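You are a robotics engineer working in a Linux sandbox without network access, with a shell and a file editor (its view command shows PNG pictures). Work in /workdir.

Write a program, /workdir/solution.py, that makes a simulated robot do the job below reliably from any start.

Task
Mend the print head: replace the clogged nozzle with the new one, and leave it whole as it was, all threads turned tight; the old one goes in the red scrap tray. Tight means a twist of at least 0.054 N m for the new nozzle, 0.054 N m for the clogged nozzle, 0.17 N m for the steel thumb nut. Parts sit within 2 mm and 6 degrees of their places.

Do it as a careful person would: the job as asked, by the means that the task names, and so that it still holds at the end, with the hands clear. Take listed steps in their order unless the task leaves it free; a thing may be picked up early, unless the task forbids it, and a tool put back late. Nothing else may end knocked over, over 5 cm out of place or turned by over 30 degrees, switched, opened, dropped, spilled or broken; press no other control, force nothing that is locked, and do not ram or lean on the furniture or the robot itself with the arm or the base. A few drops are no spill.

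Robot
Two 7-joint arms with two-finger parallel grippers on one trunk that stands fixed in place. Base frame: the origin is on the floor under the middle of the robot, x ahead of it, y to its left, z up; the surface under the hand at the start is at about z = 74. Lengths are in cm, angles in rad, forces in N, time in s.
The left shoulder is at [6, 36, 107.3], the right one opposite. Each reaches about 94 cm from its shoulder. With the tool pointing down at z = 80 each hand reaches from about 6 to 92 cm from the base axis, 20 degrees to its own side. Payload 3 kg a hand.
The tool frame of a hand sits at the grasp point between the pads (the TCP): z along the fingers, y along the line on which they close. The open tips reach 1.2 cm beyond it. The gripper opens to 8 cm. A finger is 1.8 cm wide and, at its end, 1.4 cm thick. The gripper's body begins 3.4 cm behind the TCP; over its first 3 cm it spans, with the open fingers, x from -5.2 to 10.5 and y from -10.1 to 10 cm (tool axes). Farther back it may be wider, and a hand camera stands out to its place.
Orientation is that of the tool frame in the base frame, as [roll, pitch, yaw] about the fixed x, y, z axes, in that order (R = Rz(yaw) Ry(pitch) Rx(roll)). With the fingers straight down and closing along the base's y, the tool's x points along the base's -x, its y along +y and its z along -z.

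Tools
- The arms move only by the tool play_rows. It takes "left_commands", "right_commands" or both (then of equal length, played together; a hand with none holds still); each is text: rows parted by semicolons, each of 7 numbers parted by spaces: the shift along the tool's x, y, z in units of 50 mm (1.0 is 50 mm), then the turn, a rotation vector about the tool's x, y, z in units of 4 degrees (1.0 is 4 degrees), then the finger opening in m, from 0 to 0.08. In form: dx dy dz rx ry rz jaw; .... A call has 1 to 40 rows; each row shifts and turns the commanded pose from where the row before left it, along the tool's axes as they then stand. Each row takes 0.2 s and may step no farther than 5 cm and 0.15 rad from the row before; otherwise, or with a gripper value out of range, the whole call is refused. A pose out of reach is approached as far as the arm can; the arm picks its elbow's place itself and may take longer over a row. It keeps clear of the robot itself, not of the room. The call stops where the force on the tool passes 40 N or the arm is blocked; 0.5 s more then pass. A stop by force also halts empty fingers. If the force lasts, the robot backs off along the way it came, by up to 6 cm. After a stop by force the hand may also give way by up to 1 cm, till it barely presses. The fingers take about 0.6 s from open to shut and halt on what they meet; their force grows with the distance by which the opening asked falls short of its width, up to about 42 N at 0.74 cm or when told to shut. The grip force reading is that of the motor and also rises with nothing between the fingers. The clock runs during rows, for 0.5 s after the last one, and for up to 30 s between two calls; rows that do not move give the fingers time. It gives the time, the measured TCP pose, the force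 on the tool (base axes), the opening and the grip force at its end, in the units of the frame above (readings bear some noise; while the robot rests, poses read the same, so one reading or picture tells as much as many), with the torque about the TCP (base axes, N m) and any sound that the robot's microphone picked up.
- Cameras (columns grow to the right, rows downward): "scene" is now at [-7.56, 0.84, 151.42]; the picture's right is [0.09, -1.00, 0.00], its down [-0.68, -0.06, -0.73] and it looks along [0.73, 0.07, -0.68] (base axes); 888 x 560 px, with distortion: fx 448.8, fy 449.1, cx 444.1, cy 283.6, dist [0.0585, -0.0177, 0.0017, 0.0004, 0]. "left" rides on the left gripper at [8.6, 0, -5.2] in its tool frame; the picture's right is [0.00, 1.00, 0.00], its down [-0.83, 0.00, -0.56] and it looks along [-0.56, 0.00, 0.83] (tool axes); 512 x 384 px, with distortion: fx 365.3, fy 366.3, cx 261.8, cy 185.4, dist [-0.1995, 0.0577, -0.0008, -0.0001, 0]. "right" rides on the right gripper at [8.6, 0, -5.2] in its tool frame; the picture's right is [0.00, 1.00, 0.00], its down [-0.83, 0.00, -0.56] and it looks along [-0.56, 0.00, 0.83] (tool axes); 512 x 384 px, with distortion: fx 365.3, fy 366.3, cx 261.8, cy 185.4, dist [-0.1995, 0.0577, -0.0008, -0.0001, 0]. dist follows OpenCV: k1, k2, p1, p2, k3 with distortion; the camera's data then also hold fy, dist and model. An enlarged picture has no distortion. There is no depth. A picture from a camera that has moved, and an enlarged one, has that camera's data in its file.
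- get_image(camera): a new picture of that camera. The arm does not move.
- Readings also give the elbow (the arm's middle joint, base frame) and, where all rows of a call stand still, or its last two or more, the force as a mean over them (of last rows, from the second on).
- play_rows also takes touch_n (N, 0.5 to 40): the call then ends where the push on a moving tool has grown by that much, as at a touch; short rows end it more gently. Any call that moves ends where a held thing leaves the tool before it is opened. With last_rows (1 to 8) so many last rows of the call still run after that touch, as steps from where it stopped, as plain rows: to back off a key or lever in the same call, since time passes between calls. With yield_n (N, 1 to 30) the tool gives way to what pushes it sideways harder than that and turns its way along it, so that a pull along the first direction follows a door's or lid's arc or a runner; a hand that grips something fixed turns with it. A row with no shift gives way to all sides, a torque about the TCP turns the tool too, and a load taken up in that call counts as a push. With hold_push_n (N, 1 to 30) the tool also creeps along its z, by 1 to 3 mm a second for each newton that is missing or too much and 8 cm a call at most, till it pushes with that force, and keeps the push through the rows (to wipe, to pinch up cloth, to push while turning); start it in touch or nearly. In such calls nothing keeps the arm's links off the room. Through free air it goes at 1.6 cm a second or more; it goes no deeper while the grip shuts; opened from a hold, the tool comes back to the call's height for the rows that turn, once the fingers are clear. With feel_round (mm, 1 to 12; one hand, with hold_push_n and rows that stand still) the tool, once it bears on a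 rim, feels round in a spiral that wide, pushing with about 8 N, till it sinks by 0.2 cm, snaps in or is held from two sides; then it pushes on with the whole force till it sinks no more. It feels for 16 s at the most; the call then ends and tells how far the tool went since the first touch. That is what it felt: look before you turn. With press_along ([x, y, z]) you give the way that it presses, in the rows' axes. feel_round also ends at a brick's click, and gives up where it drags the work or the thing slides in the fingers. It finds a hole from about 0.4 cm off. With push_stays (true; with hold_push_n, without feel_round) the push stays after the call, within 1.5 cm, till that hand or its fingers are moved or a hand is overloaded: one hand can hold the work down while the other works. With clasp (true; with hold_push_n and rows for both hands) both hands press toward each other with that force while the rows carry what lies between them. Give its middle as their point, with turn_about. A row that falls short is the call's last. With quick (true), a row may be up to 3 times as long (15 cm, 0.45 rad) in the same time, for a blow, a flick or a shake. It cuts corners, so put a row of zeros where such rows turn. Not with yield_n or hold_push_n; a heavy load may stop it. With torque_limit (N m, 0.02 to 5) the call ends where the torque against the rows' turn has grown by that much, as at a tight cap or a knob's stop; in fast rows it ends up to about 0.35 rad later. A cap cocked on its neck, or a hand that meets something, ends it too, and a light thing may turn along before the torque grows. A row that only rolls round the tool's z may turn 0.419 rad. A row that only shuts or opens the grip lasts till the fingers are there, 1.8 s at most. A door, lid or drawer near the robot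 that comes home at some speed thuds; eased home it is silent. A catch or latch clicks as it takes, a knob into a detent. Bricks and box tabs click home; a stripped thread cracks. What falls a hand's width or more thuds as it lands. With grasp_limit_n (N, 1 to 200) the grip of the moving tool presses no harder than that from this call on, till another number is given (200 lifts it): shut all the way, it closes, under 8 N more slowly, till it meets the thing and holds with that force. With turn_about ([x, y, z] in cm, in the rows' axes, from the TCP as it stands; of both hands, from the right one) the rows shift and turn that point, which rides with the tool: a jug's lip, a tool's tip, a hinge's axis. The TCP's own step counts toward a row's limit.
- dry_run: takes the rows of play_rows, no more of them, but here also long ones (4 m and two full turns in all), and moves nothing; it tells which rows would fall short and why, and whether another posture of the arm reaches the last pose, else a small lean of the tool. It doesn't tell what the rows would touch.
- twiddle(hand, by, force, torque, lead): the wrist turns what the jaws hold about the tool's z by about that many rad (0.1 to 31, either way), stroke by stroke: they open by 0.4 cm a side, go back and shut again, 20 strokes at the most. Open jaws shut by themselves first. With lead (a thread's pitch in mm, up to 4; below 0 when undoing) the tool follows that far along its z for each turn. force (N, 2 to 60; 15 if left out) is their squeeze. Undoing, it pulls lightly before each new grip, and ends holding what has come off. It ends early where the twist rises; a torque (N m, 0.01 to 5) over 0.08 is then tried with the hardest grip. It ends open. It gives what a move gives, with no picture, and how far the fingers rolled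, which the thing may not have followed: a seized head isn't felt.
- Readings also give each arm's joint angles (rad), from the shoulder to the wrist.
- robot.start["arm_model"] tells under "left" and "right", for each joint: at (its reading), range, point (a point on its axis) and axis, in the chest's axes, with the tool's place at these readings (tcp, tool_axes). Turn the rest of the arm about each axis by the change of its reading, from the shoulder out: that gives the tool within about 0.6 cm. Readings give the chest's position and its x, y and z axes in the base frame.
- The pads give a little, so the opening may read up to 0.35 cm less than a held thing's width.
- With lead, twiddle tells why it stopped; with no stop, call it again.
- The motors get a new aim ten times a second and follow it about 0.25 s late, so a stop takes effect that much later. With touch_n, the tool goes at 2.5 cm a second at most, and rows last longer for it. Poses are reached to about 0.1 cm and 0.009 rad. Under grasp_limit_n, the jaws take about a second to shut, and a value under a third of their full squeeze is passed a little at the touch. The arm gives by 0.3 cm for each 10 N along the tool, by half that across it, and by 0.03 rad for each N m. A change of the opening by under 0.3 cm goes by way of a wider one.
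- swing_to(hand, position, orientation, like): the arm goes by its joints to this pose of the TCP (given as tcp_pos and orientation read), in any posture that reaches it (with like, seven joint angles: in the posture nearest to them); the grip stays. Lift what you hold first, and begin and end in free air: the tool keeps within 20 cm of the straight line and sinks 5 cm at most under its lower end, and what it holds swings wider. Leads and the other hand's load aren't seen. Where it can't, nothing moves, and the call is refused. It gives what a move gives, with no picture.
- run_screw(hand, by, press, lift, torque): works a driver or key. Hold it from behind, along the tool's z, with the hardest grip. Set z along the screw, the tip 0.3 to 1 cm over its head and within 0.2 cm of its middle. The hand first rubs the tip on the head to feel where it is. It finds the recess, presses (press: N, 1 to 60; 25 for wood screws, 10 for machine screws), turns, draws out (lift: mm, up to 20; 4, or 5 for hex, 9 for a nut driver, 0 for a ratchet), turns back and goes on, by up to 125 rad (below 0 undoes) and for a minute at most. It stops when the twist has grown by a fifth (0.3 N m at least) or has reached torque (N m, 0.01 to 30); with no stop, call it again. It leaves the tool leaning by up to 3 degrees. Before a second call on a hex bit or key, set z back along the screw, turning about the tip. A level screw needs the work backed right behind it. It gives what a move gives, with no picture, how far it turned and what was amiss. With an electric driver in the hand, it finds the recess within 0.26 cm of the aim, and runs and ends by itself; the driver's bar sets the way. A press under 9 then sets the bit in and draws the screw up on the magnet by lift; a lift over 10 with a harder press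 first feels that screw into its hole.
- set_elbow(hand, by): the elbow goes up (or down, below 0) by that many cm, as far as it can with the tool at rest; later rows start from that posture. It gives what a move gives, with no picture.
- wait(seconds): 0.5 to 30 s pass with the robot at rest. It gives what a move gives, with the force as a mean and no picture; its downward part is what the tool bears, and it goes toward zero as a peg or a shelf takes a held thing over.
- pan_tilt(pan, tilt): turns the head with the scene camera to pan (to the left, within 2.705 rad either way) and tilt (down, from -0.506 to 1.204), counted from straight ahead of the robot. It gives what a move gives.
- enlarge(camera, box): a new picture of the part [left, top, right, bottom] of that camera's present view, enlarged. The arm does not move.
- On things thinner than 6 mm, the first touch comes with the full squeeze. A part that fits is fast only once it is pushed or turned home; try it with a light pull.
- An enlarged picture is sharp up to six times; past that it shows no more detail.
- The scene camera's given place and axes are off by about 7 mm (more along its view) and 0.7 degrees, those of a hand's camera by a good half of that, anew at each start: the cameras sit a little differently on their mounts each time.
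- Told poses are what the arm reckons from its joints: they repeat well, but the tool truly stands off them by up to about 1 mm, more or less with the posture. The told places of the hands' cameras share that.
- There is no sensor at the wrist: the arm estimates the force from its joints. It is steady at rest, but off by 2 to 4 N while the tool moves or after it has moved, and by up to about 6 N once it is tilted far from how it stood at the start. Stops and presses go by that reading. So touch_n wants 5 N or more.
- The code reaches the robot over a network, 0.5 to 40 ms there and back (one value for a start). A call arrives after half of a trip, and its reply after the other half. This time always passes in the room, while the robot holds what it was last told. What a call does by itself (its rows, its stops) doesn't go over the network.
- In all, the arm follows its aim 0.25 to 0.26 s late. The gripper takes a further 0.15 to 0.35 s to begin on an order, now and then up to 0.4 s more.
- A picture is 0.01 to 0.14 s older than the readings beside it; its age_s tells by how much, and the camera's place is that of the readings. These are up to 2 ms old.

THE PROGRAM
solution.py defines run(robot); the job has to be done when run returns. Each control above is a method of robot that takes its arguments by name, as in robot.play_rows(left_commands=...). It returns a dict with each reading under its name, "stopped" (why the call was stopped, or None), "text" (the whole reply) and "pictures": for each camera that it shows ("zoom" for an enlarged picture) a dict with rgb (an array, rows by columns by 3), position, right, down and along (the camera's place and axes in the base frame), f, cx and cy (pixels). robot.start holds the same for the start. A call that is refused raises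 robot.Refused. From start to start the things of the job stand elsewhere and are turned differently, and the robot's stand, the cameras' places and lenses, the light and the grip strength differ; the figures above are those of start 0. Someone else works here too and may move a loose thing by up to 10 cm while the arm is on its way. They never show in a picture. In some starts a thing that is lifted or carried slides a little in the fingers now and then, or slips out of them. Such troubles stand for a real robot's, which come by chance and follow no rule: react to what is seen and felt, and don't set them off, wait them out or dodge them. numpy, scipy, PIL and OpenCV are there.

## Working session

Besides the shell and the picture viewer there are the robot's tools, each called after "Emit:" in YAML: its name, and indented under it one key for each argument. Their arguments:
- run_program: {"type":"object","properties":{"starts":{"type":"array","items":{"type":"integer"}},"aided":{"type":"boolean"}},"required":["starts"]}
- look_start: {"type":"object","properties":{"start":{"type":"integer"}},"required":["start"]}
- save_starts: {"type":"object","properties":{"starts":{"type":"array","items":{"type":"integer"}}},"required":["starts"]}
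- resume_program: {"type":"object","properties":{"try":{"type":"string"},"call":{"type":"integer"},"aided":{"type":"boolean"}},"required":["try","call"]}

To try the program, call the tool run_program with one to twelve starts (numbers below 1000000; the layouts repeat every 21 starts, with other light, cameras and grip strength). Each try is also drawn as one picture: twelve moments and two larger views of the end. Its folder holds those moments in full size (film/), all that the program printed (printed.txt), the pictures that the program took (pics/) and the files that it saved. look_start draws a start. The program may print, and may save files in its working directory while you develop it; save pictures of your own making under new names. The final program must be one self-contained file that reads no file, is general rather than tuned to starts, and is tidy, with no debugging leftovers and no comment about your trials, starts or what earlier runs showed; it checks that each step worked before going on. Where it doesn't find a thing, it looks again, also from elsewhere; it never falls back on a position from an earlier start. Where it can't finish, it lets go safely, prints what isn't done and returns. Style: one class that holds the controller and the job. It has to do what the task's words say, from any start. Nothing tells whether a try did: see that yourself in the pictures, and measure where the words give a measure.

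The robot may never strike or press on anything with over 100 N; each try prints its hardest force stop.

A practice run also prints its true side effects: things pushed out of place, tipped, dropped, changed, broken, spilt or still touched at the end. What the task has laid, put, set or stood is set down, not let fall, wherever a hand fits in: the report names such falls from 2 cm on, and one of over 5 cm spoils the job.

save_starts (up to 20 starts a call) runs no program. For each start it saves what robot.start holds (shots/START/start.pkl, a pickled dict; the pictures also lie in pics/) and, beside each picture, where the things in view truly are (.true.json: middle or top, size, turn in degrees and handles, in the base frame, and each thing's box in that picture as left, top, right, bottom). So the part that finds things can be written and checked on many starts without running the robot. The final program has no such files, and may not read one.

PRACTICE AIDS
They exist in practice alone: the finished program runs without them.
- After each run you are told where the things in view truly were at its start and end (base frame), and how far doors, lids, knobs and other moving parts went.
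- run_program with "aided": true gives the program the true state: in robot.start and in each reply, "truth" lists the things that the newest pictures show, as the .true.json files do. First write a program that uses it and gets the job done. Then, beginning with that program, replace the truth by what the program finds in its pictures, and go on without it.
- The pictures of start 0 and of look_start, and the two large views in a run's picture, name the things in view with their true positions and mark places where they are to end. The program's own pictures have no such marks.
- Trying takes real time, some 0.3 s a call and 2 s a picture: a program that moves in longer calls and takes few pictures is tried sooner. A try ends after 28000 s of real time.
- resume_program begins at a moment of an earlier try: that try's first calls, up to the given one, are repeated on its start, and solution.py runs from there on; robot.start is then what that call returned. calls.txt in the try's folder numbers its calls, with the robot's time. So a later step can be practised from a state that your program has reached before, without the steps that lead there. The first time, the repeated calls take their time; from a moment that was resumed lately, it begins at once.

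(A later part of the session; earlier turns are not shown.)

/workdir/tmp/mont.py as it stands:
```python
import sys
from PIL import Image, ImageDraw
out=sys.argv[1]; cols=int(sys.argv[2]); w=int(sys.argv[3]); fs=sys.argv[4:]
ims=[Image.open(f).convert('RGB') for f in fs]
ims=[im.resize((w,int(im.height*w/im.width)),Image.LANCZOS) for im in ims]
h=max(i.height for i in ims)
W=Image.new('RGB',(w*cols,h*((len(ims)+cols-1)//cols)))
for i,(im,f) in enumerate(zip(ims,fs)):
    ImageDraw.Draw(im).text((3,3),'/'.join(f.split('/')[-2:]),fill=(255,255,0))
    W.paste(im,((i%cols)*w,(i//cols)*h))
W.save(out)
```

```bash
cd /workdir; head -70 runs/004_start0/printed.txt | cut -c1-900; python3 - <<'E'
import json,pickle
for s in [0,21,1,22,2,23,10,31,20,41]:
    th={}
    for c in ['scene','left','right']:
        for t in json.load(open(f'shots/{s}/pics/000_{c}.true.json'))['things']:
            if 'centre' in t: th[t['name']]=t
    d=pickle.load(open(f'shots/{s}/start.pkl','rb'))
    print(s,d['left_tcp_pos'],[(th[n]['centre'],th[n]['yaw']) for n in ['new nozzle','steel thumb nut','red scrap tray'] if n in th], d['pictures']['left']['f'], d['pictures']['scene']['position'])
E
cd runs/004_start0; python3 ../../tmp/mont.py ../../tmp/m.png 2 800 f8z.png f1z.png sc1.png sc2.png; python3 -c "
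import pickle
for n in ['f8z','sc1']:
    p=pickle.load(open(n+'.pkl','rb')); print({k:(v.shape if k=='rgb' else v) for k,v in p.items()})"
```

```text
4.6 [69.98, -9.94, 89.98] [-3.14, -0.002, 3.142] F [-1.0, -0.4, 0.3] T [-0.08, -0.12, 0.2] w 8.0 0.1 q [0.297, 0.627, 0.108, 1.618, -0.08, 0.904, 0.433] None
5.3 [69.97, -9.95, 89.99] [-3.141, 0.0, -3.14] F [-1.3, -0.5, -0.5] T [0.13, -0.14, 0.0] w 8.0 0.0 q [0.295, 0.625, 0.108, 1.621, -0.08, 0.899, 0.433] None
6.0 [69.97, -9.95, 90.0] [-3.141, 0.0, -3.14] F [-0.5, -0.4, -0.3] T [0.04, -0.09, 0.05] w 8.0 0.1 q [0.295, 0.625, 0.108, 1.621, -0.08, 0.899, 0.433] None
6.7 [69.97, -9.95, 90.0] [-3.141, 0.0, -3.14] F [-0.8, -0.4, -0.5] T [0.06, -0.1, 0.06] w 8.0 0.0 q [0.295, 0.625, 0.108, 1.621, -0.08, 0.899, 0.433] None
8.2 [69.97, -9.95, 90.0] [-3.141, 0.0, -3.14] F [-0.8, 0.2, -0.5] T [0.03, -0.05, 0.07] w 8.0 0.1 q [0.295, 0.625, 0.108, 1.621, -0.08, 0.899, 0.433] None
small steps
8.9 [69.97, -9.95, 90.0] [-3.141, 0.0, -3.14] F [-0.4, -0.4, -0.5] T [0.11, 0.0, 0.04] w 8.0 0.1 q [0.295, 0.625, 0.108, 1.621, -0.08, 0.899, 0.433] None
9.6 [69.97, -9.95, 90.0] [-3.141, 0.0, -3.14] F [-0.6, -0.4, -0.8] T [-0.02, -0.09, 0.07] w 8.0 0.1 q [0.295, 0.625, 0.108, 1.621, -0.08, 0.899, 0.433] None
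10.3 [69.97, -9.95, 90.0] [-3.141, 0.0, -3.14] F [-1.0, -0.4, -0.9] T [0.0, -0.16, 0.06] w 8.0 0.1 q [0.295, 0.625, 0.108, 1.621, -0.08, 0.899, 0.433] None
11.0 [69.97, -9.95, 90.0] [-3.141, 0.0, -3.14] F [-0.3, -0.4, -0.6] T [0.04, -0.14, 0.06] w 8.0 0.1 q [0.295, 0.625, 0.108, 1.621, -0.08, 0.899, 0.433] None
11.7 [69.89, -9.94, 90.03] [-3.141, 0.0, -3.14] F [-0.8, -0.7, 0.7] T [0.01, -0.1, 0.05] w 8.0 0.2 q [0.295, 0.621, 0.108, 1.627, -0.08, 0.897, 0.433] None
12.4 [69.89, -9.95, 90.02] [-3.141, 0.0, -3.14] F [-1.2, -1.2, 0.5] T [0.11, -0.12, 0.02] w 8.0 0.1 q [0.295, 0.621, 0.108, 1.627, -0.08, 0.897, 0.433] None
13.1 [69.89, -9.95, 90.01] [-3.141, 0.0, -3.14] F [-1.3, -0.5, 0.4] T [-0.05, -0.16, 0.05] w 8.0 0.1 q [0.295, 0.621, 0.108, 1.627, -0.08, 0.897, 0.433] None
13.8 [69.89, -9.94, 90.02] [-3.141, 0.0, -3.14] F [-0.9, -0.1, 0.6] T [-0.01, -0.1, 0.08] w 8.0 0.0 q [0.295, 0.621, 0.108, 1.627, -0.08, 0.897, 0.433] None
14.5 [69.97, -9.94, 89.97] [-3.141, 0.0, -3.14] F [-1.7, 0.0, 0.3] T [-0.11, -0.18, 0.05] w 8.0 0.0 q [0.295, 0.625, 0.108, 1.621, -0.08, 0.899, 0.433] None
15.2 [69.96, -9.95, 89.98] [-3.141, 0.0, -3.14] F [-1.8, -0.2, 1.0] T [-0.07, -0.17, 0.06] w 8.0 0.1 q [0.295, 0.625, 0.108, 1.621, -0.08, 0.899, 0.433] None
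15.9 [69.96, -9.95, 89.99] [-3.141, 0.0, -3.14] F [-1.6, 0.2, 0.8] T [-0.11, -0.22, 0.05] w 8.0 0.0 q [0.295, 0.625, 0.108, 1.621, -0.08, 0.899, 0.433] None
16.6 [69.96, -9.95, 89.99] [-3.141, 0.0, -3.14] F [-1.9, -0.2, 0.5] T [-0.02, -0.23, 0.1] w 8.0 0.0 q [0.295, 0.625, 0.108, 1.621, -0.08, 0.899, 0.433] None
17.3 [70.09, -10.05, 90.0] [-3.141, 0.0, -3.14] F [-1.4, -0.3, 1.0] T [0.12, -0.01, 0.02] w 8.0 0.0 q [0.295, 0.627, 0.108, 1.618, -0.08, 0.901, 0.429] None
18.0 [69.96, -9.97, 90.09] [-3.141, 0.0, -3.14] F [-0.8, 0.5, -0.3] T [0.04, -0.13, 0.14] w 8.0 0.1 q [0.295, 0.623, 0.108, 1.621, -0.08, 0.901, 0.433] None
18.7 [69.98, -10.04, 89.91] [3.141, 0.0, 3.133] F [-1.8, -0.6, -0.3] T [0.01, -0.33, 0.18] w 8.0 0.0 q [0.295, 0.625, 0.106, 1.623, -0.079, 0.897, 0.44] None
19.4 [69.96, -10.02, 90.03] [3.142, 0.0, -3.14] F [0.2, -0.3, -0.8] T [0.08, 0.05, 0.31] w 8.0 0.1 q [0.295, 0.623, 0.108, 1.623, -0.08, 0.899, 0.431] None
reach
[76, 1, 88]
20.9 [76.02, 1.12, 88.0] [3.142, -0.002, -3.14] F [-0.6, -0.8, 1.0] T [0.01, 0.0, 0.05] w 8.0 0.1 q [0.436, 1.077, 0.103, 0.871, -0.098, 1.199, 0.52] None
[76, 1, 88]
21.6 [75.96, 0.97, 87.99] [3.142, 0.0, -3.141] F [-1.5, -0.2, -0.3] T [-0.05, -0.13, -0.06] w 8.0 0.1 q [0.433, 1.066, 0.103, 0.89, -0.098, 1.189, 0.518] None
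[76, 1, 88]
22.3 [76.06, 0.93, 88.01] [3.142, 0.0, -3.141] F [-0.3, 0.2, 0.5] T [0.08, 0.0, 0.04] w 8.0 0.1 q [0.433, 1.072, 0.103, 0.88, -0.098, 1.194, 0.518] None
[77, 1, 84.5]
23.0 [77.02, 1.06, 84.76] [3.14, 0.002, -3.141] F [-0.4, 0.8, 2.5] T [-0.02, -0.09, 0.14] w 8.0 0.0 q [0.438, 1.199, 0.098, 0.731, -0.096, 1.211, 0.508] None
[77, 1, 84.5]
23.7 [76.96, 0.92, 84.27] [3.142, 0.0, -3.141] F [-0.8, 1.1, 0.3] T [-0.01, 0.04, 0.13] w 8.0 0.0 q [0.438, 1.197, 0.098, 0.745, -0.098, 1.201, 0.508] None
[77.5, 1, 84.5]
24.4 [77.55, 1.1, 84.52] [3.14, 0.0, -3.14] F [-0.7, 0.3, 0.0] T [-0.11, -0.06, 0.02] w 8.0 0.1 q [0.445, 1.276, 0.096, 0.593, -0.094, 1.272, 0.499] None
[77.5, 1, 84.5]
25.1 [77.42, 0.98, 84.48] [3.142, 0.0, -3.141] F [-0.3, -0.5, -0.4] T [0.01, -0.02, -0.05] w 8.0 0.0 q [0.442, 1.251, 0.096, 0.642, -0.096, 1.251, 0.501] None
[78, 1, 84.5]
26.5 [77.85, 0.88, 84.5] [3.138, 0.003, 3.135] F [-1.4, 0.7, 0.1] T [-0.23, -0.17, -0.13] w 8.0 0.0 q [0.476, 1.365, -0.014, 0.429, 0.016, 1.342, 0.478] None
[78, 1, 84.5]
27.2 [77.84, 0.86, 84.47] [3.138, 0.002, 3.135] F [-0.9, 0.7, -0.3] T [-0.18, -0.04, 0.07] w 8.0 0.0 q [0.476, 1.365, -0.014, 0.429, 0.014, 1.342, 0.478] None
[79, 1, 84.5]
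27.9 [77.85, 0.85, 84.45] [3.138, 0.002, 3.135] F [-0.1, -0.9, -0.8] T [0.1, 0.07, 0.13] w 8.0 0.1 q [0.476, 1.347, -0.012, 0.464, 0.014, 1.328, 0.478] None
time: 27.9
left_tcp_pos: [50.09, 44.92, 110.02]
left_orientation: [-3.141, 0.0, -3.141]
left_wrist_force: [2.7, -0.3, -3.2]
left_torque: [0.1, 0.33, 0.01]
left_gripper_width: 8.0
left_grasp_force: 0.0
left_joint angles: [-0.014, -0.323, -0.171, 2.335, -0.059, 1.124, -0.152]
left_elbow: [3.7, 37.41, 139.79]
right_tcp_pos: [77.85, 0.85, 84.45]
right_orientation: [3.138, 0.002, 3.135]
right_wrist_force: [-0.1, -0.9, -0.8]
right_torque: [0.1, 0.07, 0.13]
right_gripper_width: 8.0
right_grasp_force: 0.1
right_joint angles: [0.476, 1.347, -0.012, 0.464, 0.014, 1.328, 0.478]
right_elbow: [34.99, -21.1, 106.31]
right hand out of reach, approached as far as the arm can: row 1 (row 1: the arm is stretched; short by 1.1 cm and 0.0 rad)
right joints allow a turn about the tool's z of: [1.571, -4.189]
chest position: [0.01, 0.0, 107.3]
chest axes: [[1.0, 0.0, -0.0001], [0.0, 1.0, 0.0], [0.0001, 0.0, 1.0]]
head pan, tilt: [0.094, 0.75]
{'stopped': None, 'text': 'right hand would fall short: row 1 (row 1: the arm is stretched; short by 5.0 cm and 0.0 rad; no clear posture reaches the last pose from here)', 'right hand would fall short': 'row 1 (row 1: the arm is stretched; short by 5.0 cm and 0.0 rad; no clear posture reaches the last pose from here)', 'truth': [{'name': 'cooling duct', 'centre': [76.4, 0.2, 81.2], 'size': [10.1, 5.1, 2.0], 'yaw': -90.0, 'tilt': 0, 'foot_top_z': [80.2, 82.2]}, {'name': 'new nozzle', 'centre': [66.3, -16.8, 76.0], 'size': [1.5, 1.5, 4.0], 'yaw': -162.0, 'tilt': 0, 'foot_top_z': [74.0, 78.0]}, {'name': 'silicone heater cover', 'centre': [76.0, 1.0, 80.7], 'size': [2.6, 2.6, 2.3], 'yaw': -90.0, 'tilt':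 0, 'foot_top_z': [79.5, 81.8]}, {'name': 'steel thumb nut', 'centre': [76.0, -4.0, 81.5], 'size': [2.4, 2.4, 1.9], 'yaw': -90.0, 'tilt': 0, 'foot_top_z': [80.6, 82.5]}, {'name': 'clogged noz
30.0 [62.04, -5.07, 90.12] [-3.14, 0.005, -3.14] F [-1.1, 0.3, -1.0] T [-0.04, -0.31, -0.1] w 8.0 0.1 q [0.513, 0.478, -0.009, 1.862, 0.0, 0.798, 0.503] None
31.3 [62.03, -4.99, 89.95] [-3.14, -0.002, -3.138] F [-0.2, -0.5, 1.1] T [0.02, 0.04, 0.1] w 1.5 0.0 q [0.511, 0.483, -0.007, 1.857, 0.003, 0.805, 0.501] None
32.0 [62.03, -5.0, 89.94] [-3.14, -0.002, -3.138] F [-0.4, -0.9, 1.0] T [0.11, 0.08, 0.19] w 1.5 0.1 q [0.511, 0.483, -0.007, 1.857, 0.003, 0.805, 0.501] None
35.2 [62.0, -5.01, 89.96] [3.14, 0.002, -1.574] F [0.7, 0.1, -0.3] T [-0.16, -0.04, 0.17] w 3.01 0.1 q [0.258, 0.497, 0.267, 1.859, -0.171, 0.81, -0.953] None
0 [60.19, 21.08, 111.16] [([66.3, -16.8, 76.0], -162.0), ([76.0, -4.0, 81.5], -90.0), ([77.0, 16.5, 75.2], -90.0)] 365.3 [ -7.56   0.84 151.42]
21 [59.32, 24.88, 105.34] [([66.3, -16.8, 76.0], -162.0), ([76.0, -4.0, 81.5], -90.0), ([77.0, 16.5, 75.2], -90.0)] 365.3 [ -7.39  -0.22 151.68]
1 [54.66, 27.57, 107.1] [([66.4, 17.8, 76.0], -64.0), ([76.0, 1.0, 81.5], -90.0), ([77.0, 21.5, 75.2], -90.0)] 365.3 [ -7.46   0.5  151.57]
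22 [58.56, 27.39, 102.21] [([66.4, 17.8, 76.0], -64.0), ([76.0, 1.0, 81.5], -90.0), ([77.0, 21.5, 75.2], -90.0)] 365.3 [ -7.52   0.47 151.45]
2 [57.98, 16.68, 111.1] [([92.1, -30.4, 76.0], -131.0), ([76.0, -14.0, 81.5], -90.0), ([77.0, 6.5, 75.2], -90.0)] 365.3 [-7.3000e+00 -1.3000e-01  1.5183e+02]
23 [52.64, 9.36, 105.54] [([92.1, -30.4, 76.0], -131.0), ([76.0, -14.0, 81.5], -90.0), ([77.0, 6.5, 75.2], -90.0)] 365.3 [-7.3900e+00 -1.2000e-01  1.5166e+02]
10 [43.44, 27.36, 100.95] [([80.7, 3.0, 76.6], -95.0), ([76.0, 1.0, 81.5], -90.0), ([77.0, 21.5, 75.2], -90.0)] 365.3 [ -7.38   1.21 151.85]
31 [46.33, 23.49, 107.06] [([80.7, 3.0, 76.6], -95.0), ([76.0, 1.0, 81.5], -90.0), ([77.0, 21.5, 75.2], -90.0)] 365.3 [ -7.06   1.66 152.76]
20 [48.67, 34.77, 107.73] [([77.3, 12.3, 76.6], -53.0), ([81.0, 6.0, 81.5], -90.0)] 365.3 [ -7.37   0.89 151.8 ]
41 [47.39, 31.94, 106.89] [([77.3, 12.3, 76.6], -53.0), ([81.0, 6.0, 81.5], -90.0)] 365.3 [ -7.3    0.75 151.91]
{'position': array([53.44, -5.02, 95.24]), 'right': array([-1.5e-03,  1.0e+00,  6.0e-04]), 'down': array([0.8244, 0.0009, 0.5661]), 'along': array([ 0.5661,  0.0012, -0.8244]), 'f': 976.4, 'cx': 726.5, 'cy': -230.5, 'age_s': 0.045, 'rgb': (384, 512, 3)}
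{'position': array([ -7.56,   0.84, 151.42]), 'right': array([ 0.0949, -0.9955,  0.    ]), 'down': array([-0.6795, -0.0648, -0.7308]), 'along': array([ 0.7275,  0.0694, -0.6826]), 'f': 2806.9, 'cx': 64.7, 'cy': 396.1, 'age_s': 0.032, 'rgb': (562, 888, 3)}
```

View /workdir/tmp/m.png

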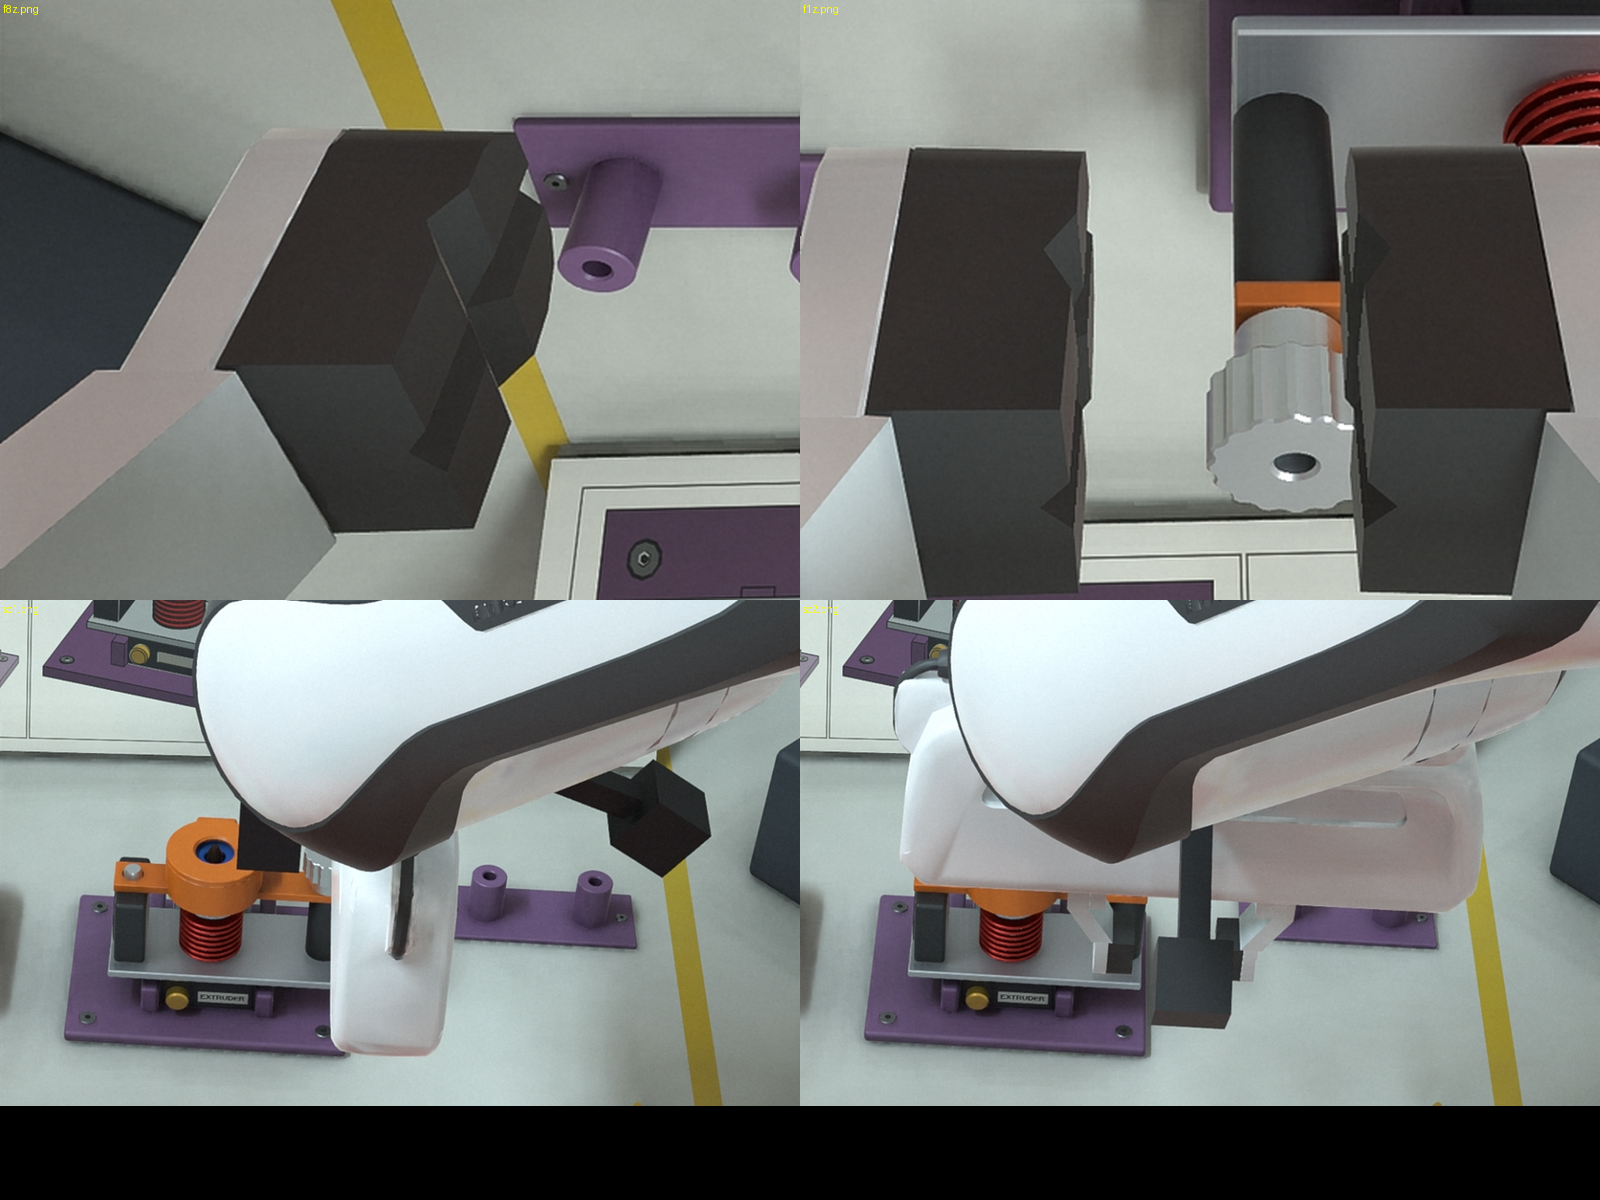

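```bash
cd /workdir; cat > dev/base.py <<'E'
import numpy as np, cv2, pickle
from scipy.spatial.transform import Rotation as Rot

def rpy(o): return Rot.from_euler('xyz', o).as_matrix()
def rz(a): return Rot.from_euler('z', a).as_matrix()
def down(yaw):
    """tool straight down; yaw=0: tool x along -x."""
    return rz(yaw) @ np.diag([-1., 1, -1])
def yaw_of(R): return np.arctan2(-R[0,1], R[1,1])
V = lambda *a: np.array(a, float)

class Base:
    def __init__(s, robot):
        s.r = robot; s.last = robot.start; s.n = 0
        s.jaw = {h: robot.start[h+'_gripper_width']/100 for h in ('left','right')}
        for h in s.jaw:
            if robot.start[h+'_grasp_force'] > 2: s.jaw[h] = 0
        s.cmd = {h: s.pose(h) for h in s.jaw}
    def pose(s, h):
        return np.array(s.last[h+'_tcp_pos'], float), rpy(s.last[h+'_orientation'])
    def sync(s, h): s.cmd[h] = s.pose(h)
    def rows(s, p0, R0, p1, R1, jaw, step=4.0, astep=0.13):
        rv = Rot.from_matrix(R0.T @ R1).as_rotvec()
        n = int(max(1, np.ceil(np.linalg.norm(p1-p0)/step), np.ceil(np.linalg.norm(rv)/astep)))
        out = []; R = R0
        for i in range(n):
            d = R.T @ (p1-p0) / n / 5
            w = rv / n / np.radians(4)
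            out.append(' '.join('%.5f' % v for v in [*d, *w, jaw]))
            R = R @ Rot.from_rotvec(rv/n).as_matrix()
        return out
    def move(s, h, p=None, R=None, jaw=None, step=4.0, astep=0.13, hold=0, **kw):
        p0, R0 = s.cmd[h]
        if R is None: R = R0
        if p is None: p = p0
        p = np.array(p, float)
        if jaw is not None: s.jaw[h] = jaw
        rows = s.rows(p0, R0, p, R, s.jaw[h], step, astep) + ['0 0 0 0 0 0 %.5f' % s.jaw[h]]*hold
        s.cmd[h] = (p, R)
        for i in range(0, len(rows), 40):
            s.last = s.r.play_rows(**{h+'_commands': ';'.join(rows[i:i+40])}, **kw)
            if s.last['stopped']: s.sync(h); break
        return s.last
    def exact(s, h, p, R, **kw):
        s.move(h, p, R, **kw)
        for i in range(3):
            pm, Rm = s.pose(h)
            if np.linalg.norm(pm-p) < 0.04 and Rot.from_matrix(Rm.T@R).magnitude() < 0.005: break
            s.cmd[h] = (pm + (p-pm)*0.3, Rm)
            s.move(h, p, R)
        return s.last
    def call(s, name, h, **kw):
        s.last = getattr(s.r, name)(hand=h, **kw); s.sync(h)
        return s.last
    def show(s, h, tag=''):
        r = s.last
        std = ('tcp_pos','orientation','wrist_force','torque','gripper_width','grasp_force','joint angles','elbow','mean force')
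        ex = {k:v for k,v in r.items() if k not in ('stopped','text','time','truth','pictures','chest position','chest axes','head pan, tilt') and k.split('_',1)[-1] not in std and 'joints allow' not in k}
        print(tag, 't', r['time'], r[h+'_tcp_pos'], 'yaw %.1f' % np.degrees(yaw_of(s.pose(h)[1])), 'F', r[h+'_wrist_force'], 'T', r[h+'_torque'], 'w', r[h+'_gripper_width'], r[h+'_grasp_force'], r['stopped'] or '', ex or '')
    def truth(s, name, cam='scene'):
        for t in s.last.get('truth', []):
            if name in t['name'] and 'centre' in t: return t
    def tr(s, *names):
        for n in names:
            t = s.truth(n)
            print('    truth', n, t and (t['centre'], t['yaw'], t['tilt'], t['foot_top_z']))
    def save(s, name, obj):
        pickle.dump(obj, open(name+'.pkl', 'wb'))
    def snap(s, cam, name, box=None):
        r = s.r.get_image(camera=cam) if box is None else s.r.enlarge(camera=cam, box=[float(b) for b in box])
        if 'truth' in r: s.last = dict(s.last, truth=r['truth'])
        p = list(r['pictures'].values())[0]
        cv2.imwrite(name+'.png', p['rgb'][..., ::-1])
        s.save(name, p)
        return p
    def zoom(s, cam, name, P, half):
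        if cam == 'scene':
            p = s.r.start['pictures'].get('scene') or s.r.get_image(camera='scene')['pictures']['scene']
            d = np.array(P) - p['position']; c = V(d@p['right'], d@p['down'], d@p['along']); f=448.8; cx=444.1; cy=283.6; k=(0.0585,-0.0177)
        else:
            p, R = s.pose(cam); d = R.T@(np.array(P)-p) - V(8.6,0,-5.2)
            c = V(d[1], d@V(-.8268,0,-.5625), d@V(-.5625,0,.8268)); f=365.3; cx=261.8; cy=185.4; k=(-0.1995,0.0577)
        x = c[:2]/c[2]; r2 = x@x; x = x*(1+k[0]*r2+k[1]*r2*r2)
        u, v = cx+f*x[0], cy+f*x[1]; w = f*half/c[2]
        return s.snap(cam, name, [u-w, v-w*.7, u+w, v+w*.7])
E
cat > dev/e3.py <<'E'
def run(robot):
    b = Base(robot); h='right'
    b.move('left', [55, 35, 105])
    N = V(76,-9,0)
    b.exact(h, N+V(0,0,88), down(np.pi/2), jaw=0.034); b.show(h)
    b.snap(h, 'a0')
    b.exact(h, N+V(0,0,82.6), down(np.pi/2), step=1.5); b.show(h)
    b.snap(h, 'a1'); b.tr('nut')
    b.call('twiddle', h, by=-0.5, force=25, lead=-1); b.show(h)
    b.snap(h, 'a2'); b.tr('nut')
    b.call('twiddle', h, by=-3.0, force=25, lead=-1); b.show(h)
    b.snap(h, 'a3'); b.tr('nut')
    b.call('twiddle', h, by=-6.0, force=25, lead=-1); b.show(h)
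    b.snap(h, 'a4'); b.tr('nut')
    b.call('twiddle', h, by=-20.0, force=25, lead=-1); b.show(h)
    b.snap(h, 'a5'); b.tr('nut')
E
cat dev/base.py dev/e3.py > solution.py
```

```text
(no output)
```

Emit:
run_program:
  starts: [3]
  aided: true

```text
start 3: the program ran to its end; ended at 58 s after 18 calls; force stops 1, the hardest at 49 N; side effects: none; picture: runs/006_start3/film.png
truly, at the start (base frame, cm): cooling duct middle [76.4, -4.8, 81.2], turned -90.0 degrees; new nozzle middle [71.4, -13.8, 76.0], turned 158.0 degrees; silicone heater cover middle [76.0, -4.0, 80.7], turned -90.0 degrees; steel thumb nut middle [76.0, -9.0, 81.5], turned -90.0 degrees; clogged nozzle middle [76.0, -4.0, 80.4], turned -90.0 degrees; red scrap tray top [77.0, 11.5, 74.4], turned -90.0 degrees; printed plant pot middle [65.0, -34.0, 76.4], turned -90.0 degrees; printed impeller middle [65.0, -43.0, 75.3], turned -70.0 degrees; shipping label middle [84.2, -39.3, 81.5], turned -45.0 degrees; red scrap tray middle [77.0, 11.5, 75.2], turned -90.0 degrees; label feeder middle [86.1, -37.4, 77.7], turned -45.0 degrees
truly, at the end (base frame, cm): cooling duct middle [76.5, -4.7, 81.2], turned -90.0 degrees; new nozzle middle [71.4, -13.8, 76.0], turned 158.0 degrees; silicone heater cover middle [76.0, -4.0, 80.7], turned -90.0 degrees; steel thumb nut middle [76.0, -9.0, 81.6], turned 86.0 degrees; clogged nozzle middle [76.0, -4.0, 80.4], turned -90.0 degrees; red scrap tray top [77.0, 11.5, 74.4], turned -90.0 degrees; red scrap tray middle [77.0, 11.5, 75.2], turned -90.0 degrees; printed plant pot middle [65.0, -34.0, 76.4], turned -90.0 degrees; leaflet middle [102.3, -1.4, 87.3], turned -88.0 degrees; label feeder middle [86.1, -37.4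, 77.7], turned -45.0 degrees; shipping label middle [84.2, -39.3, 81.5], turned -45.0 degrees; printed impeller middle [65.0, -43.0, 75.3], turned -70.0 degrees
 t 7.0 [76.01, -8.95, 87.91] yaw 89.9 F [1.0, 0.2, -0.8] T [-0.08, -0.03, 0.05] w 3.38 0.0  
 t 9.8 [75.98, -8.97, 82.6] yaw 90.0 F [1.3, 0.8, -2.4] T [-0.08, 0.03, 0.02] w 3.38 0.0  
    truth nut ([76.0, -9.0, 81.5], -90.0, 0, [80.6, 82.5])
 t 15.6 [75.98, -8.97, 82.6] yaw 119.0 F [1.7, -2.8, -0.9] T [0.39, 0.12, 0.09] w 3.73 0.0  {'fingers rolled': -0.506, 'strokes': 1}
    truth nut ([76.0, -9.0, 81.5], -61.0, 0, [80.6, 82.5])
 t 35.3 [74.83, -9.26, 82.53] yaw -160.6 F [-5.2, -6.8, 3.4] T [0.32, 0.26, 0.36] w 7.97 0.0 the force on the tool passed its limit at 49 N (the readings are from after the stop); the commanded pose is now the measured one {'stops so far': '1, the hardest at 49 N', 'fingers rolled': -1.92, 'strokes': 2}
    truth nut ([76.0, -9.0, 81.6], 49.0, 0, [80.6, 82.5])
 t 55.6 [73.9, -8.79, 82.3] yaw 172.2 F [3.2, 0.4, 0.9] T [-0.02, 0.37, 0.15] w 0.0 31.2 the grip shut on nothing {'stops so far': '1, the hardest at 49 N', 'fingers rolled': -0.524, 'strokes': 1}
    truth nut ([76.0, -9.0, 81.6], 86.0, 0, [80.6, 82.5])
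 t 57.7 [73.9, -8.78, 82.3] yaw 172.2 F [3.1, 0.8, 0.4] T [-0.04, 0.34, 0.13] w 0.0 30.7 the jaws are shut, and hold nothing {'stops so far': '1, the hardest at 49 N', 'fingers rolled': 0.0, 'strokes': 0}
    truth nut ([76.0, -9.0, 81.6], 86.0, 0, [80.6, 82.5])
```

```bash
cd /workdir/runs/006_start3; python3 ../../tmp/mont.py ../../tmp/m.png 3 512 a0.png a1.png a2.png a3.png a4.png a5.png
```

```text
(no output)
```

View /workdir/tmp/m.png

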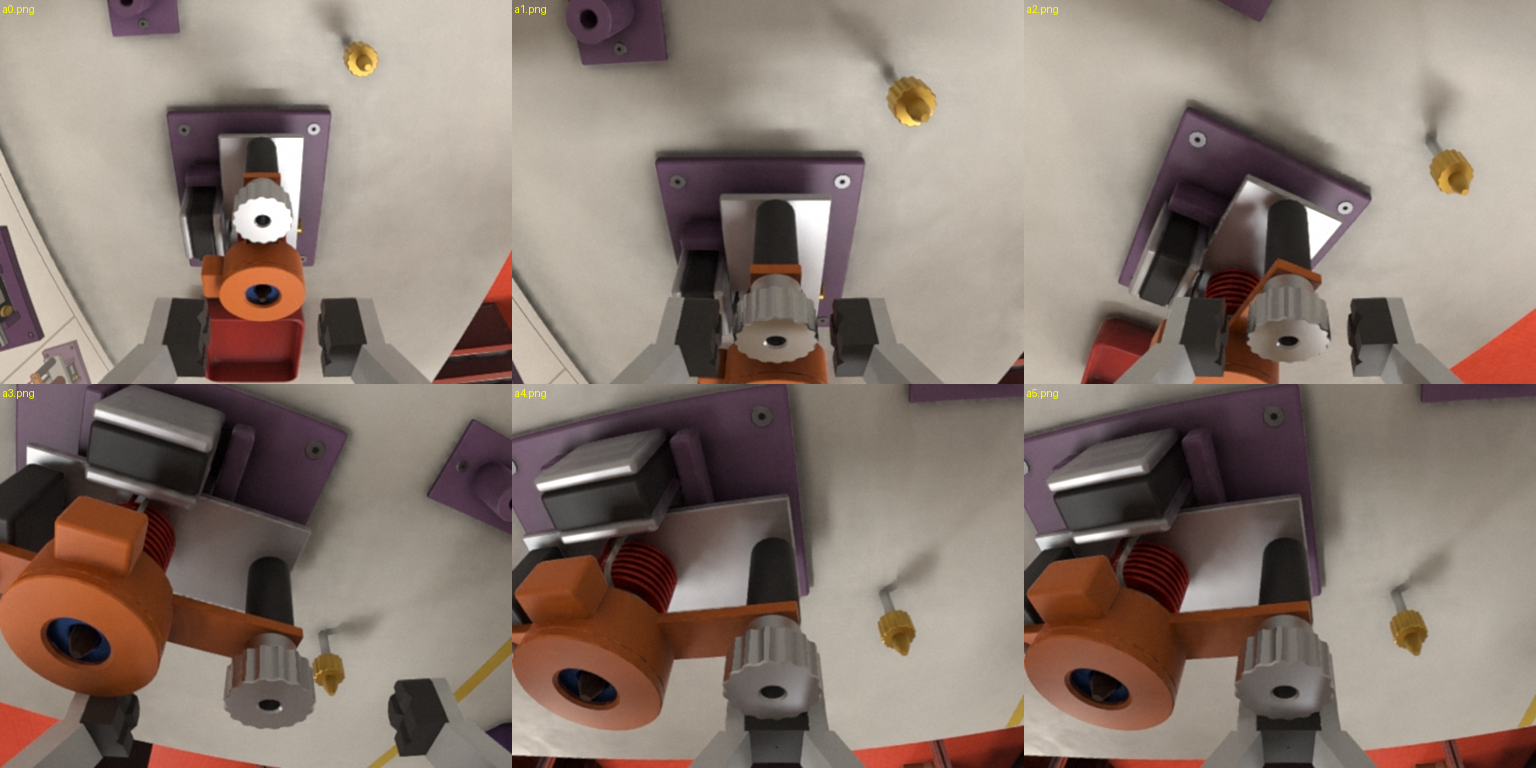

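View /workdir/runs/006_start3/film.png

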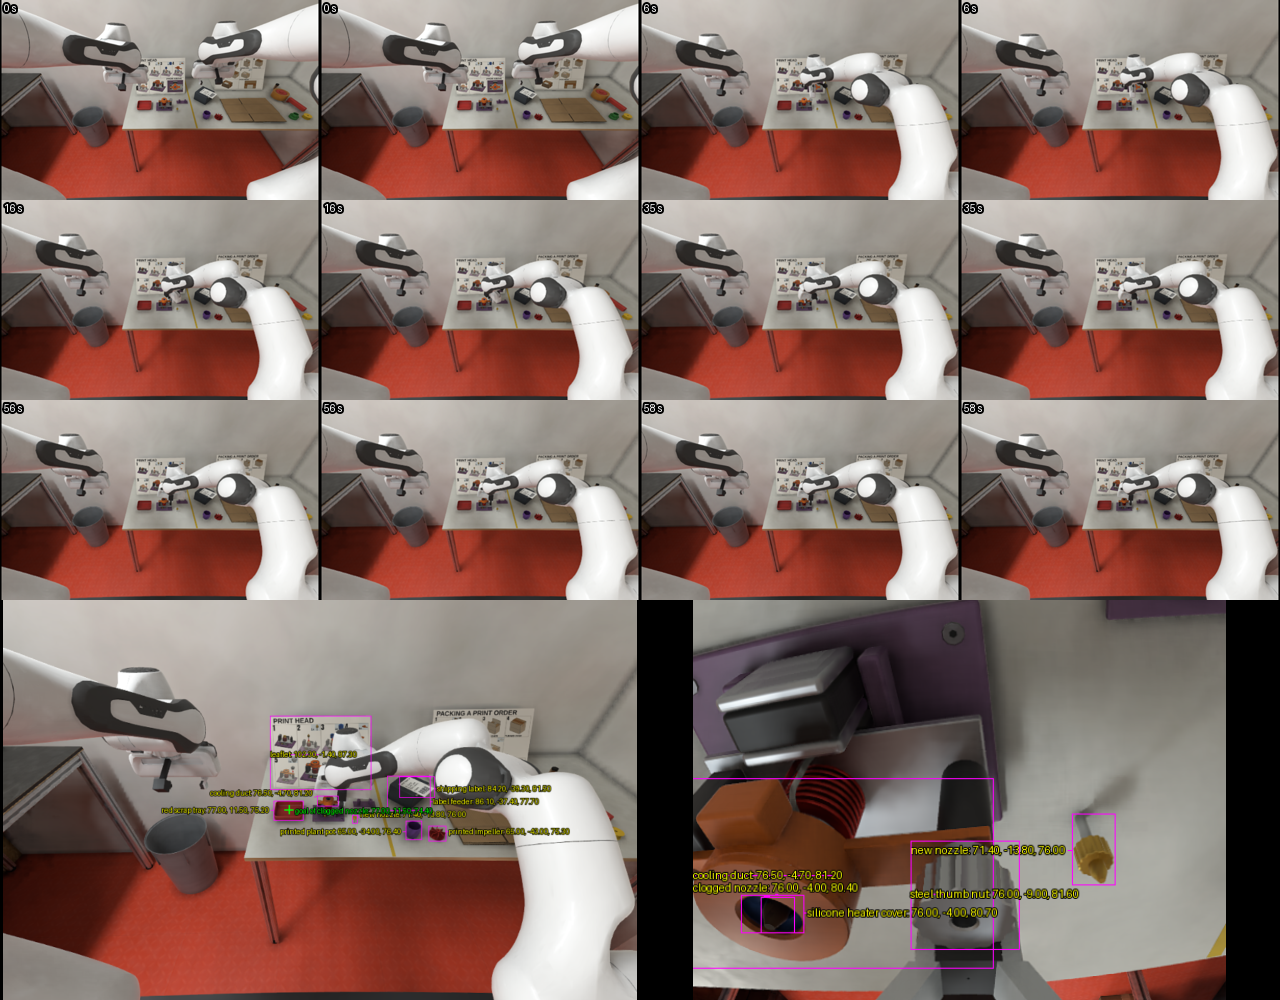

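```bash
cd /workdir; cat > dev/e4.py <<'E'
def run(robot):
    b = Base(robot); h='right'
    b.move('left', [55, 35, 105])
    N = V(76,-9,0); D=np.radians
    b.exact(h, N+V(0,0,88), down(D(45)), jaw=0.031); b.show(h)
    z = 82.5
    b.exact(h, N+V(0,0,z), down(D(45)), step=1.5); b.show(h)
    b.snap(h, 'a0'); b.tr('nut')
    for i in range(24):
        b.move(h, jaw=0, grasp_limit_n=30); b.show(h, 'shut')
        if i==0:
            for k in range(8):
                b.move(h, R=down(D(46+k))); b.show(h, 'turn')
        b.move(h, N+V(0,0,z+0.04), down(D(135)), astep=0.2); b.show(h, 'turned')
        z0 = b.pose(h)[0][2]
        b.move(h, N+V(0,0,z+0.25), hold=2); b.show(h, 'pull')
        dz = b.pose(h)[0][2]-z0
        b.snap(h, 'a%d'%(i+1)); b.tr('nut', 'duct')
        if dz > 0.15:
            b.move(h, N+V(0,0,z+0.5), hold=2); b.show(h, 'pull2')
            if b.pose(h)[0][2]-z0 > 0.38: break
        z += 0.04
        b.move(h, N+V(0,0,z))
        b.move(h, jaw=0.031)
        b.move(h, R=down(D(45)), astep=0.3)
    b.move(h, N+V(0,0,z+2), step=0.5); b.show(h)
    b.snap(h, 'b0'); b.tr('nut')
    b.zoom(h, 'b1', N+V(0,0,82), 3)
E
cat dev/base.py dev/e4.py > solution.py
```

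```text
(no output)
```

Emit:
run_program:
  starts: [3]
  aided: true

```text
start 3: the program ran to its end; ended at 243 s after 187 calls; force stops 0; side effects: none; picture: runs/007_start3/film.png
truly, at the start (base frame, cm): cooling duct middle [76.4, -4.8, 81.2], turned -90.0 degrees; new nozzle middle [71.4, -13.8, 76.0], turned 158.0 degrees; silicone heater cover middle [76.0, -4.0, 80.7], turned -90.0 degrees; steel thumb nut middle [76.0, -9.0, 81.5], turned -90.0 degrees; clogged nozzle middle [76.0, -4.0, 80.4], turned -90.0 degrees; red scrap tray top [77.0, 11.5, 74.4], turned -90.0 degrees; printed plant pot middle [65.0, -34.0, 76.4], turned -90.0 degrees; printed impeller middle [65.0, -43.0, 75.3], turned -70.0 degrees; shipping label middle [84.2, -39.3, 81.5], turned -45.0 degrees; red scrap tray middle [77.0, 11.5, 75.2], turned -90.0 degrees; label feeder middle [86.1, -37.4, 77.7], turned -45.0 degrees
truly, at the end (base frame, cm): cooling duct middle [76.4, -4.7, 81.2], turned -90.0 degrees; new nozzle middle [71.4, -13.8, 76.0], turned 158.0 degrees; silicone heater cover middle [76.0, -4.0, 80.7], turned -90.0 degrees; steel thumb nut middle [76.0, -9.0, 82.0], turned -90.0 degrees; clogged nozzle middle [76.0, -4.0, 80.4], turned -90.0 degrees; red scrap tray top [77.0, 11.5, 74.4], turned -90.0 degrees; red scrap tray middle [77.0, 11.5, 75.2], turned -90.0 degrees; leaflet middle [102.3, -1.4, 87.3], turned -88.0 degrees; printed plant pot middle [65.0, -34.0, 76.4], turned -90.0 degrees; label feeder middle [86.1, -37.4, 77.7], turned -45.0 degrees; shipping label middle [84.2, -39.3, 81.5], turned -45.0 degrees; printed impeller middle [65.0, -43.0, 75.3], turned -70.0 degrees
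 [0.13, 0.17, -0.04] w 2.27 27.4  
pull t 193.7 [76.03, -9.01, 83.22] yaw 135.1 F [6.9, 0.4, -4.3] T [0.09, 0.16, -0.01] w 2.27 26.7  
    truth nut ([76.0, -9.0, 81.9], 180.0, 0, [81.0, 82.9])
    truth duct ([76.4, -4.7, 81.2], -90.0, 0, [80.2, 82.2])
shut t 199.0 [76.0, -8.96, 83.35] yaw 45.0 F [2.1, -0.3, 2.0] T [-0.04, 0.2, -0.03] w 2.27 27.6  
turned t 201.1 [75.98, -8.96, 83.38] yaw 135.0 F [2.0, -2.4, -0.1] T [0.12, 0.15, -0.05] w 2.27 27.2  
pull t 202.2 [75.98, -8.96, 83.38] yaw 135.1 F [3.7, -1.5, -6.0] T [0.14, 0.24, 0.02] w 2.27 28.3  
    truth nut ([76.0, -9.0, 81.9], -90.0, 0, [81.0, 82.9])
    truth duct ([76.4, -4.7, 81.2], -90.0, 0, [80.2, 82.2])
shut t 207.4 [75.99, -8.98, 83.4] yaw 45.0 F [2.3, -1.2, -2.8] T [0.08, -0.01, -0.07] w 2.27 27.2  
turned t 209.6 [75.99, -8.98, 83.42] yaw 135.1 F [1.6, 1.3, -1.0] T [0.04, 0.11, -0.04] w 2.27 27.7  
pull t 210.7 [75.99, -8.98, 83.42] yaw 135.0 F [2.4, 1.2, -6.3] T [0.05, 0.12, 0.04] w 2.27 27.5  
    truth nut ([76.0, -9.0, 82.0], 0.0, 0, [81.0, 82.9])
    truth duct ([76.4, -4.7, 81.2], -90.0, 0, [80.2, 82.2])
shut t 215.4 [75.95, -9.0, 83.47] yaw 45.2 F [2.9, 0.8, -2.7] T [-0.05, 0.17, -0.1] w 2.27 28.1  
turned t 217.5 [76.01, -9.0, 83.49] yaw 134.9 F [2.4, -0.2, -0.9] T [0.03, 0.11, -0.01] w 2.27 27.5  
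pull t 218.6 [76.02, -9.01, 83.51] yaw 134.8 F [1.9, -0.2, -6.0] T [0.07, 0.02, -0.01] w 2.27 27.4  
    truth nut ([76.0, -9.0, 82.0], 90.0, 0, [81.0, 82.9])
    truth duct ([76.4, -4.7, 81.2], -90.0, 0, [80.2, 82.2])
shut t 225.2 [75.96, -9.0, 83.55] yaw 44.9 F [1.8, -0.6, -2.0] T [0.07, 0.2, 0.02] w 2.24 27.2  
turned t 227.3 [76.03, -9.0, 83.57] yaw 135.0 F [3.0, 2.0, 0.2] T [-0.16, 0.22, 0.13] w 2.24 27.2  
pull t 228.4 [76.03, -9.0, 83.57] yaw 134.8 F [3.4, 1.6, -5.3] T [-0.1, 0.26, 0.13] w 2.24 26.7  
    truth nut ([76.0, -9.0, 82.0], 180.0, 0, [81.1, 83.0])
    truth duct ([76.4, -4.7, 81.2], -90.0, 0, [80.2, 82.2])
shut t 234.8 [76.02, -8.97, 83.64] yaw 44.8 F [0.8, 0.3, -0.9] T [-0.04, 0.03, -0.13] w 2.24 27.1  
turned t 236.9 [75.98, -8.97, 83.67] yaw 135.2 F [1.3, -1.4, -0.6] T [0.18, 0.07, 0.16] w 2.24 26.9  
pull t 238.1 [75.98, -8.97, 83.67] yaw 135.1 F [2.2, -0.5, -5.3] T [0.08, 0.13, 0.11] w 2.24 27.3  
    truth nut ([76.0, -9.0, 82.0], -90.0, 0, [81.1, 83.0])
    truth duct ([76.4, -4.7, 81.2], -90.0, 0, [80.2, 82.2])
 t 243.0 [75.99, -9.04, 85.75] yaw 45.0 F [1.2, 1.3, -1.4] T [-0.18, 0.15, -0.18] w 3.14 0.1  
    truth nut ([76.0, -9.0, 82.0], -90.0, 0, [81.1, 83.0])
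```

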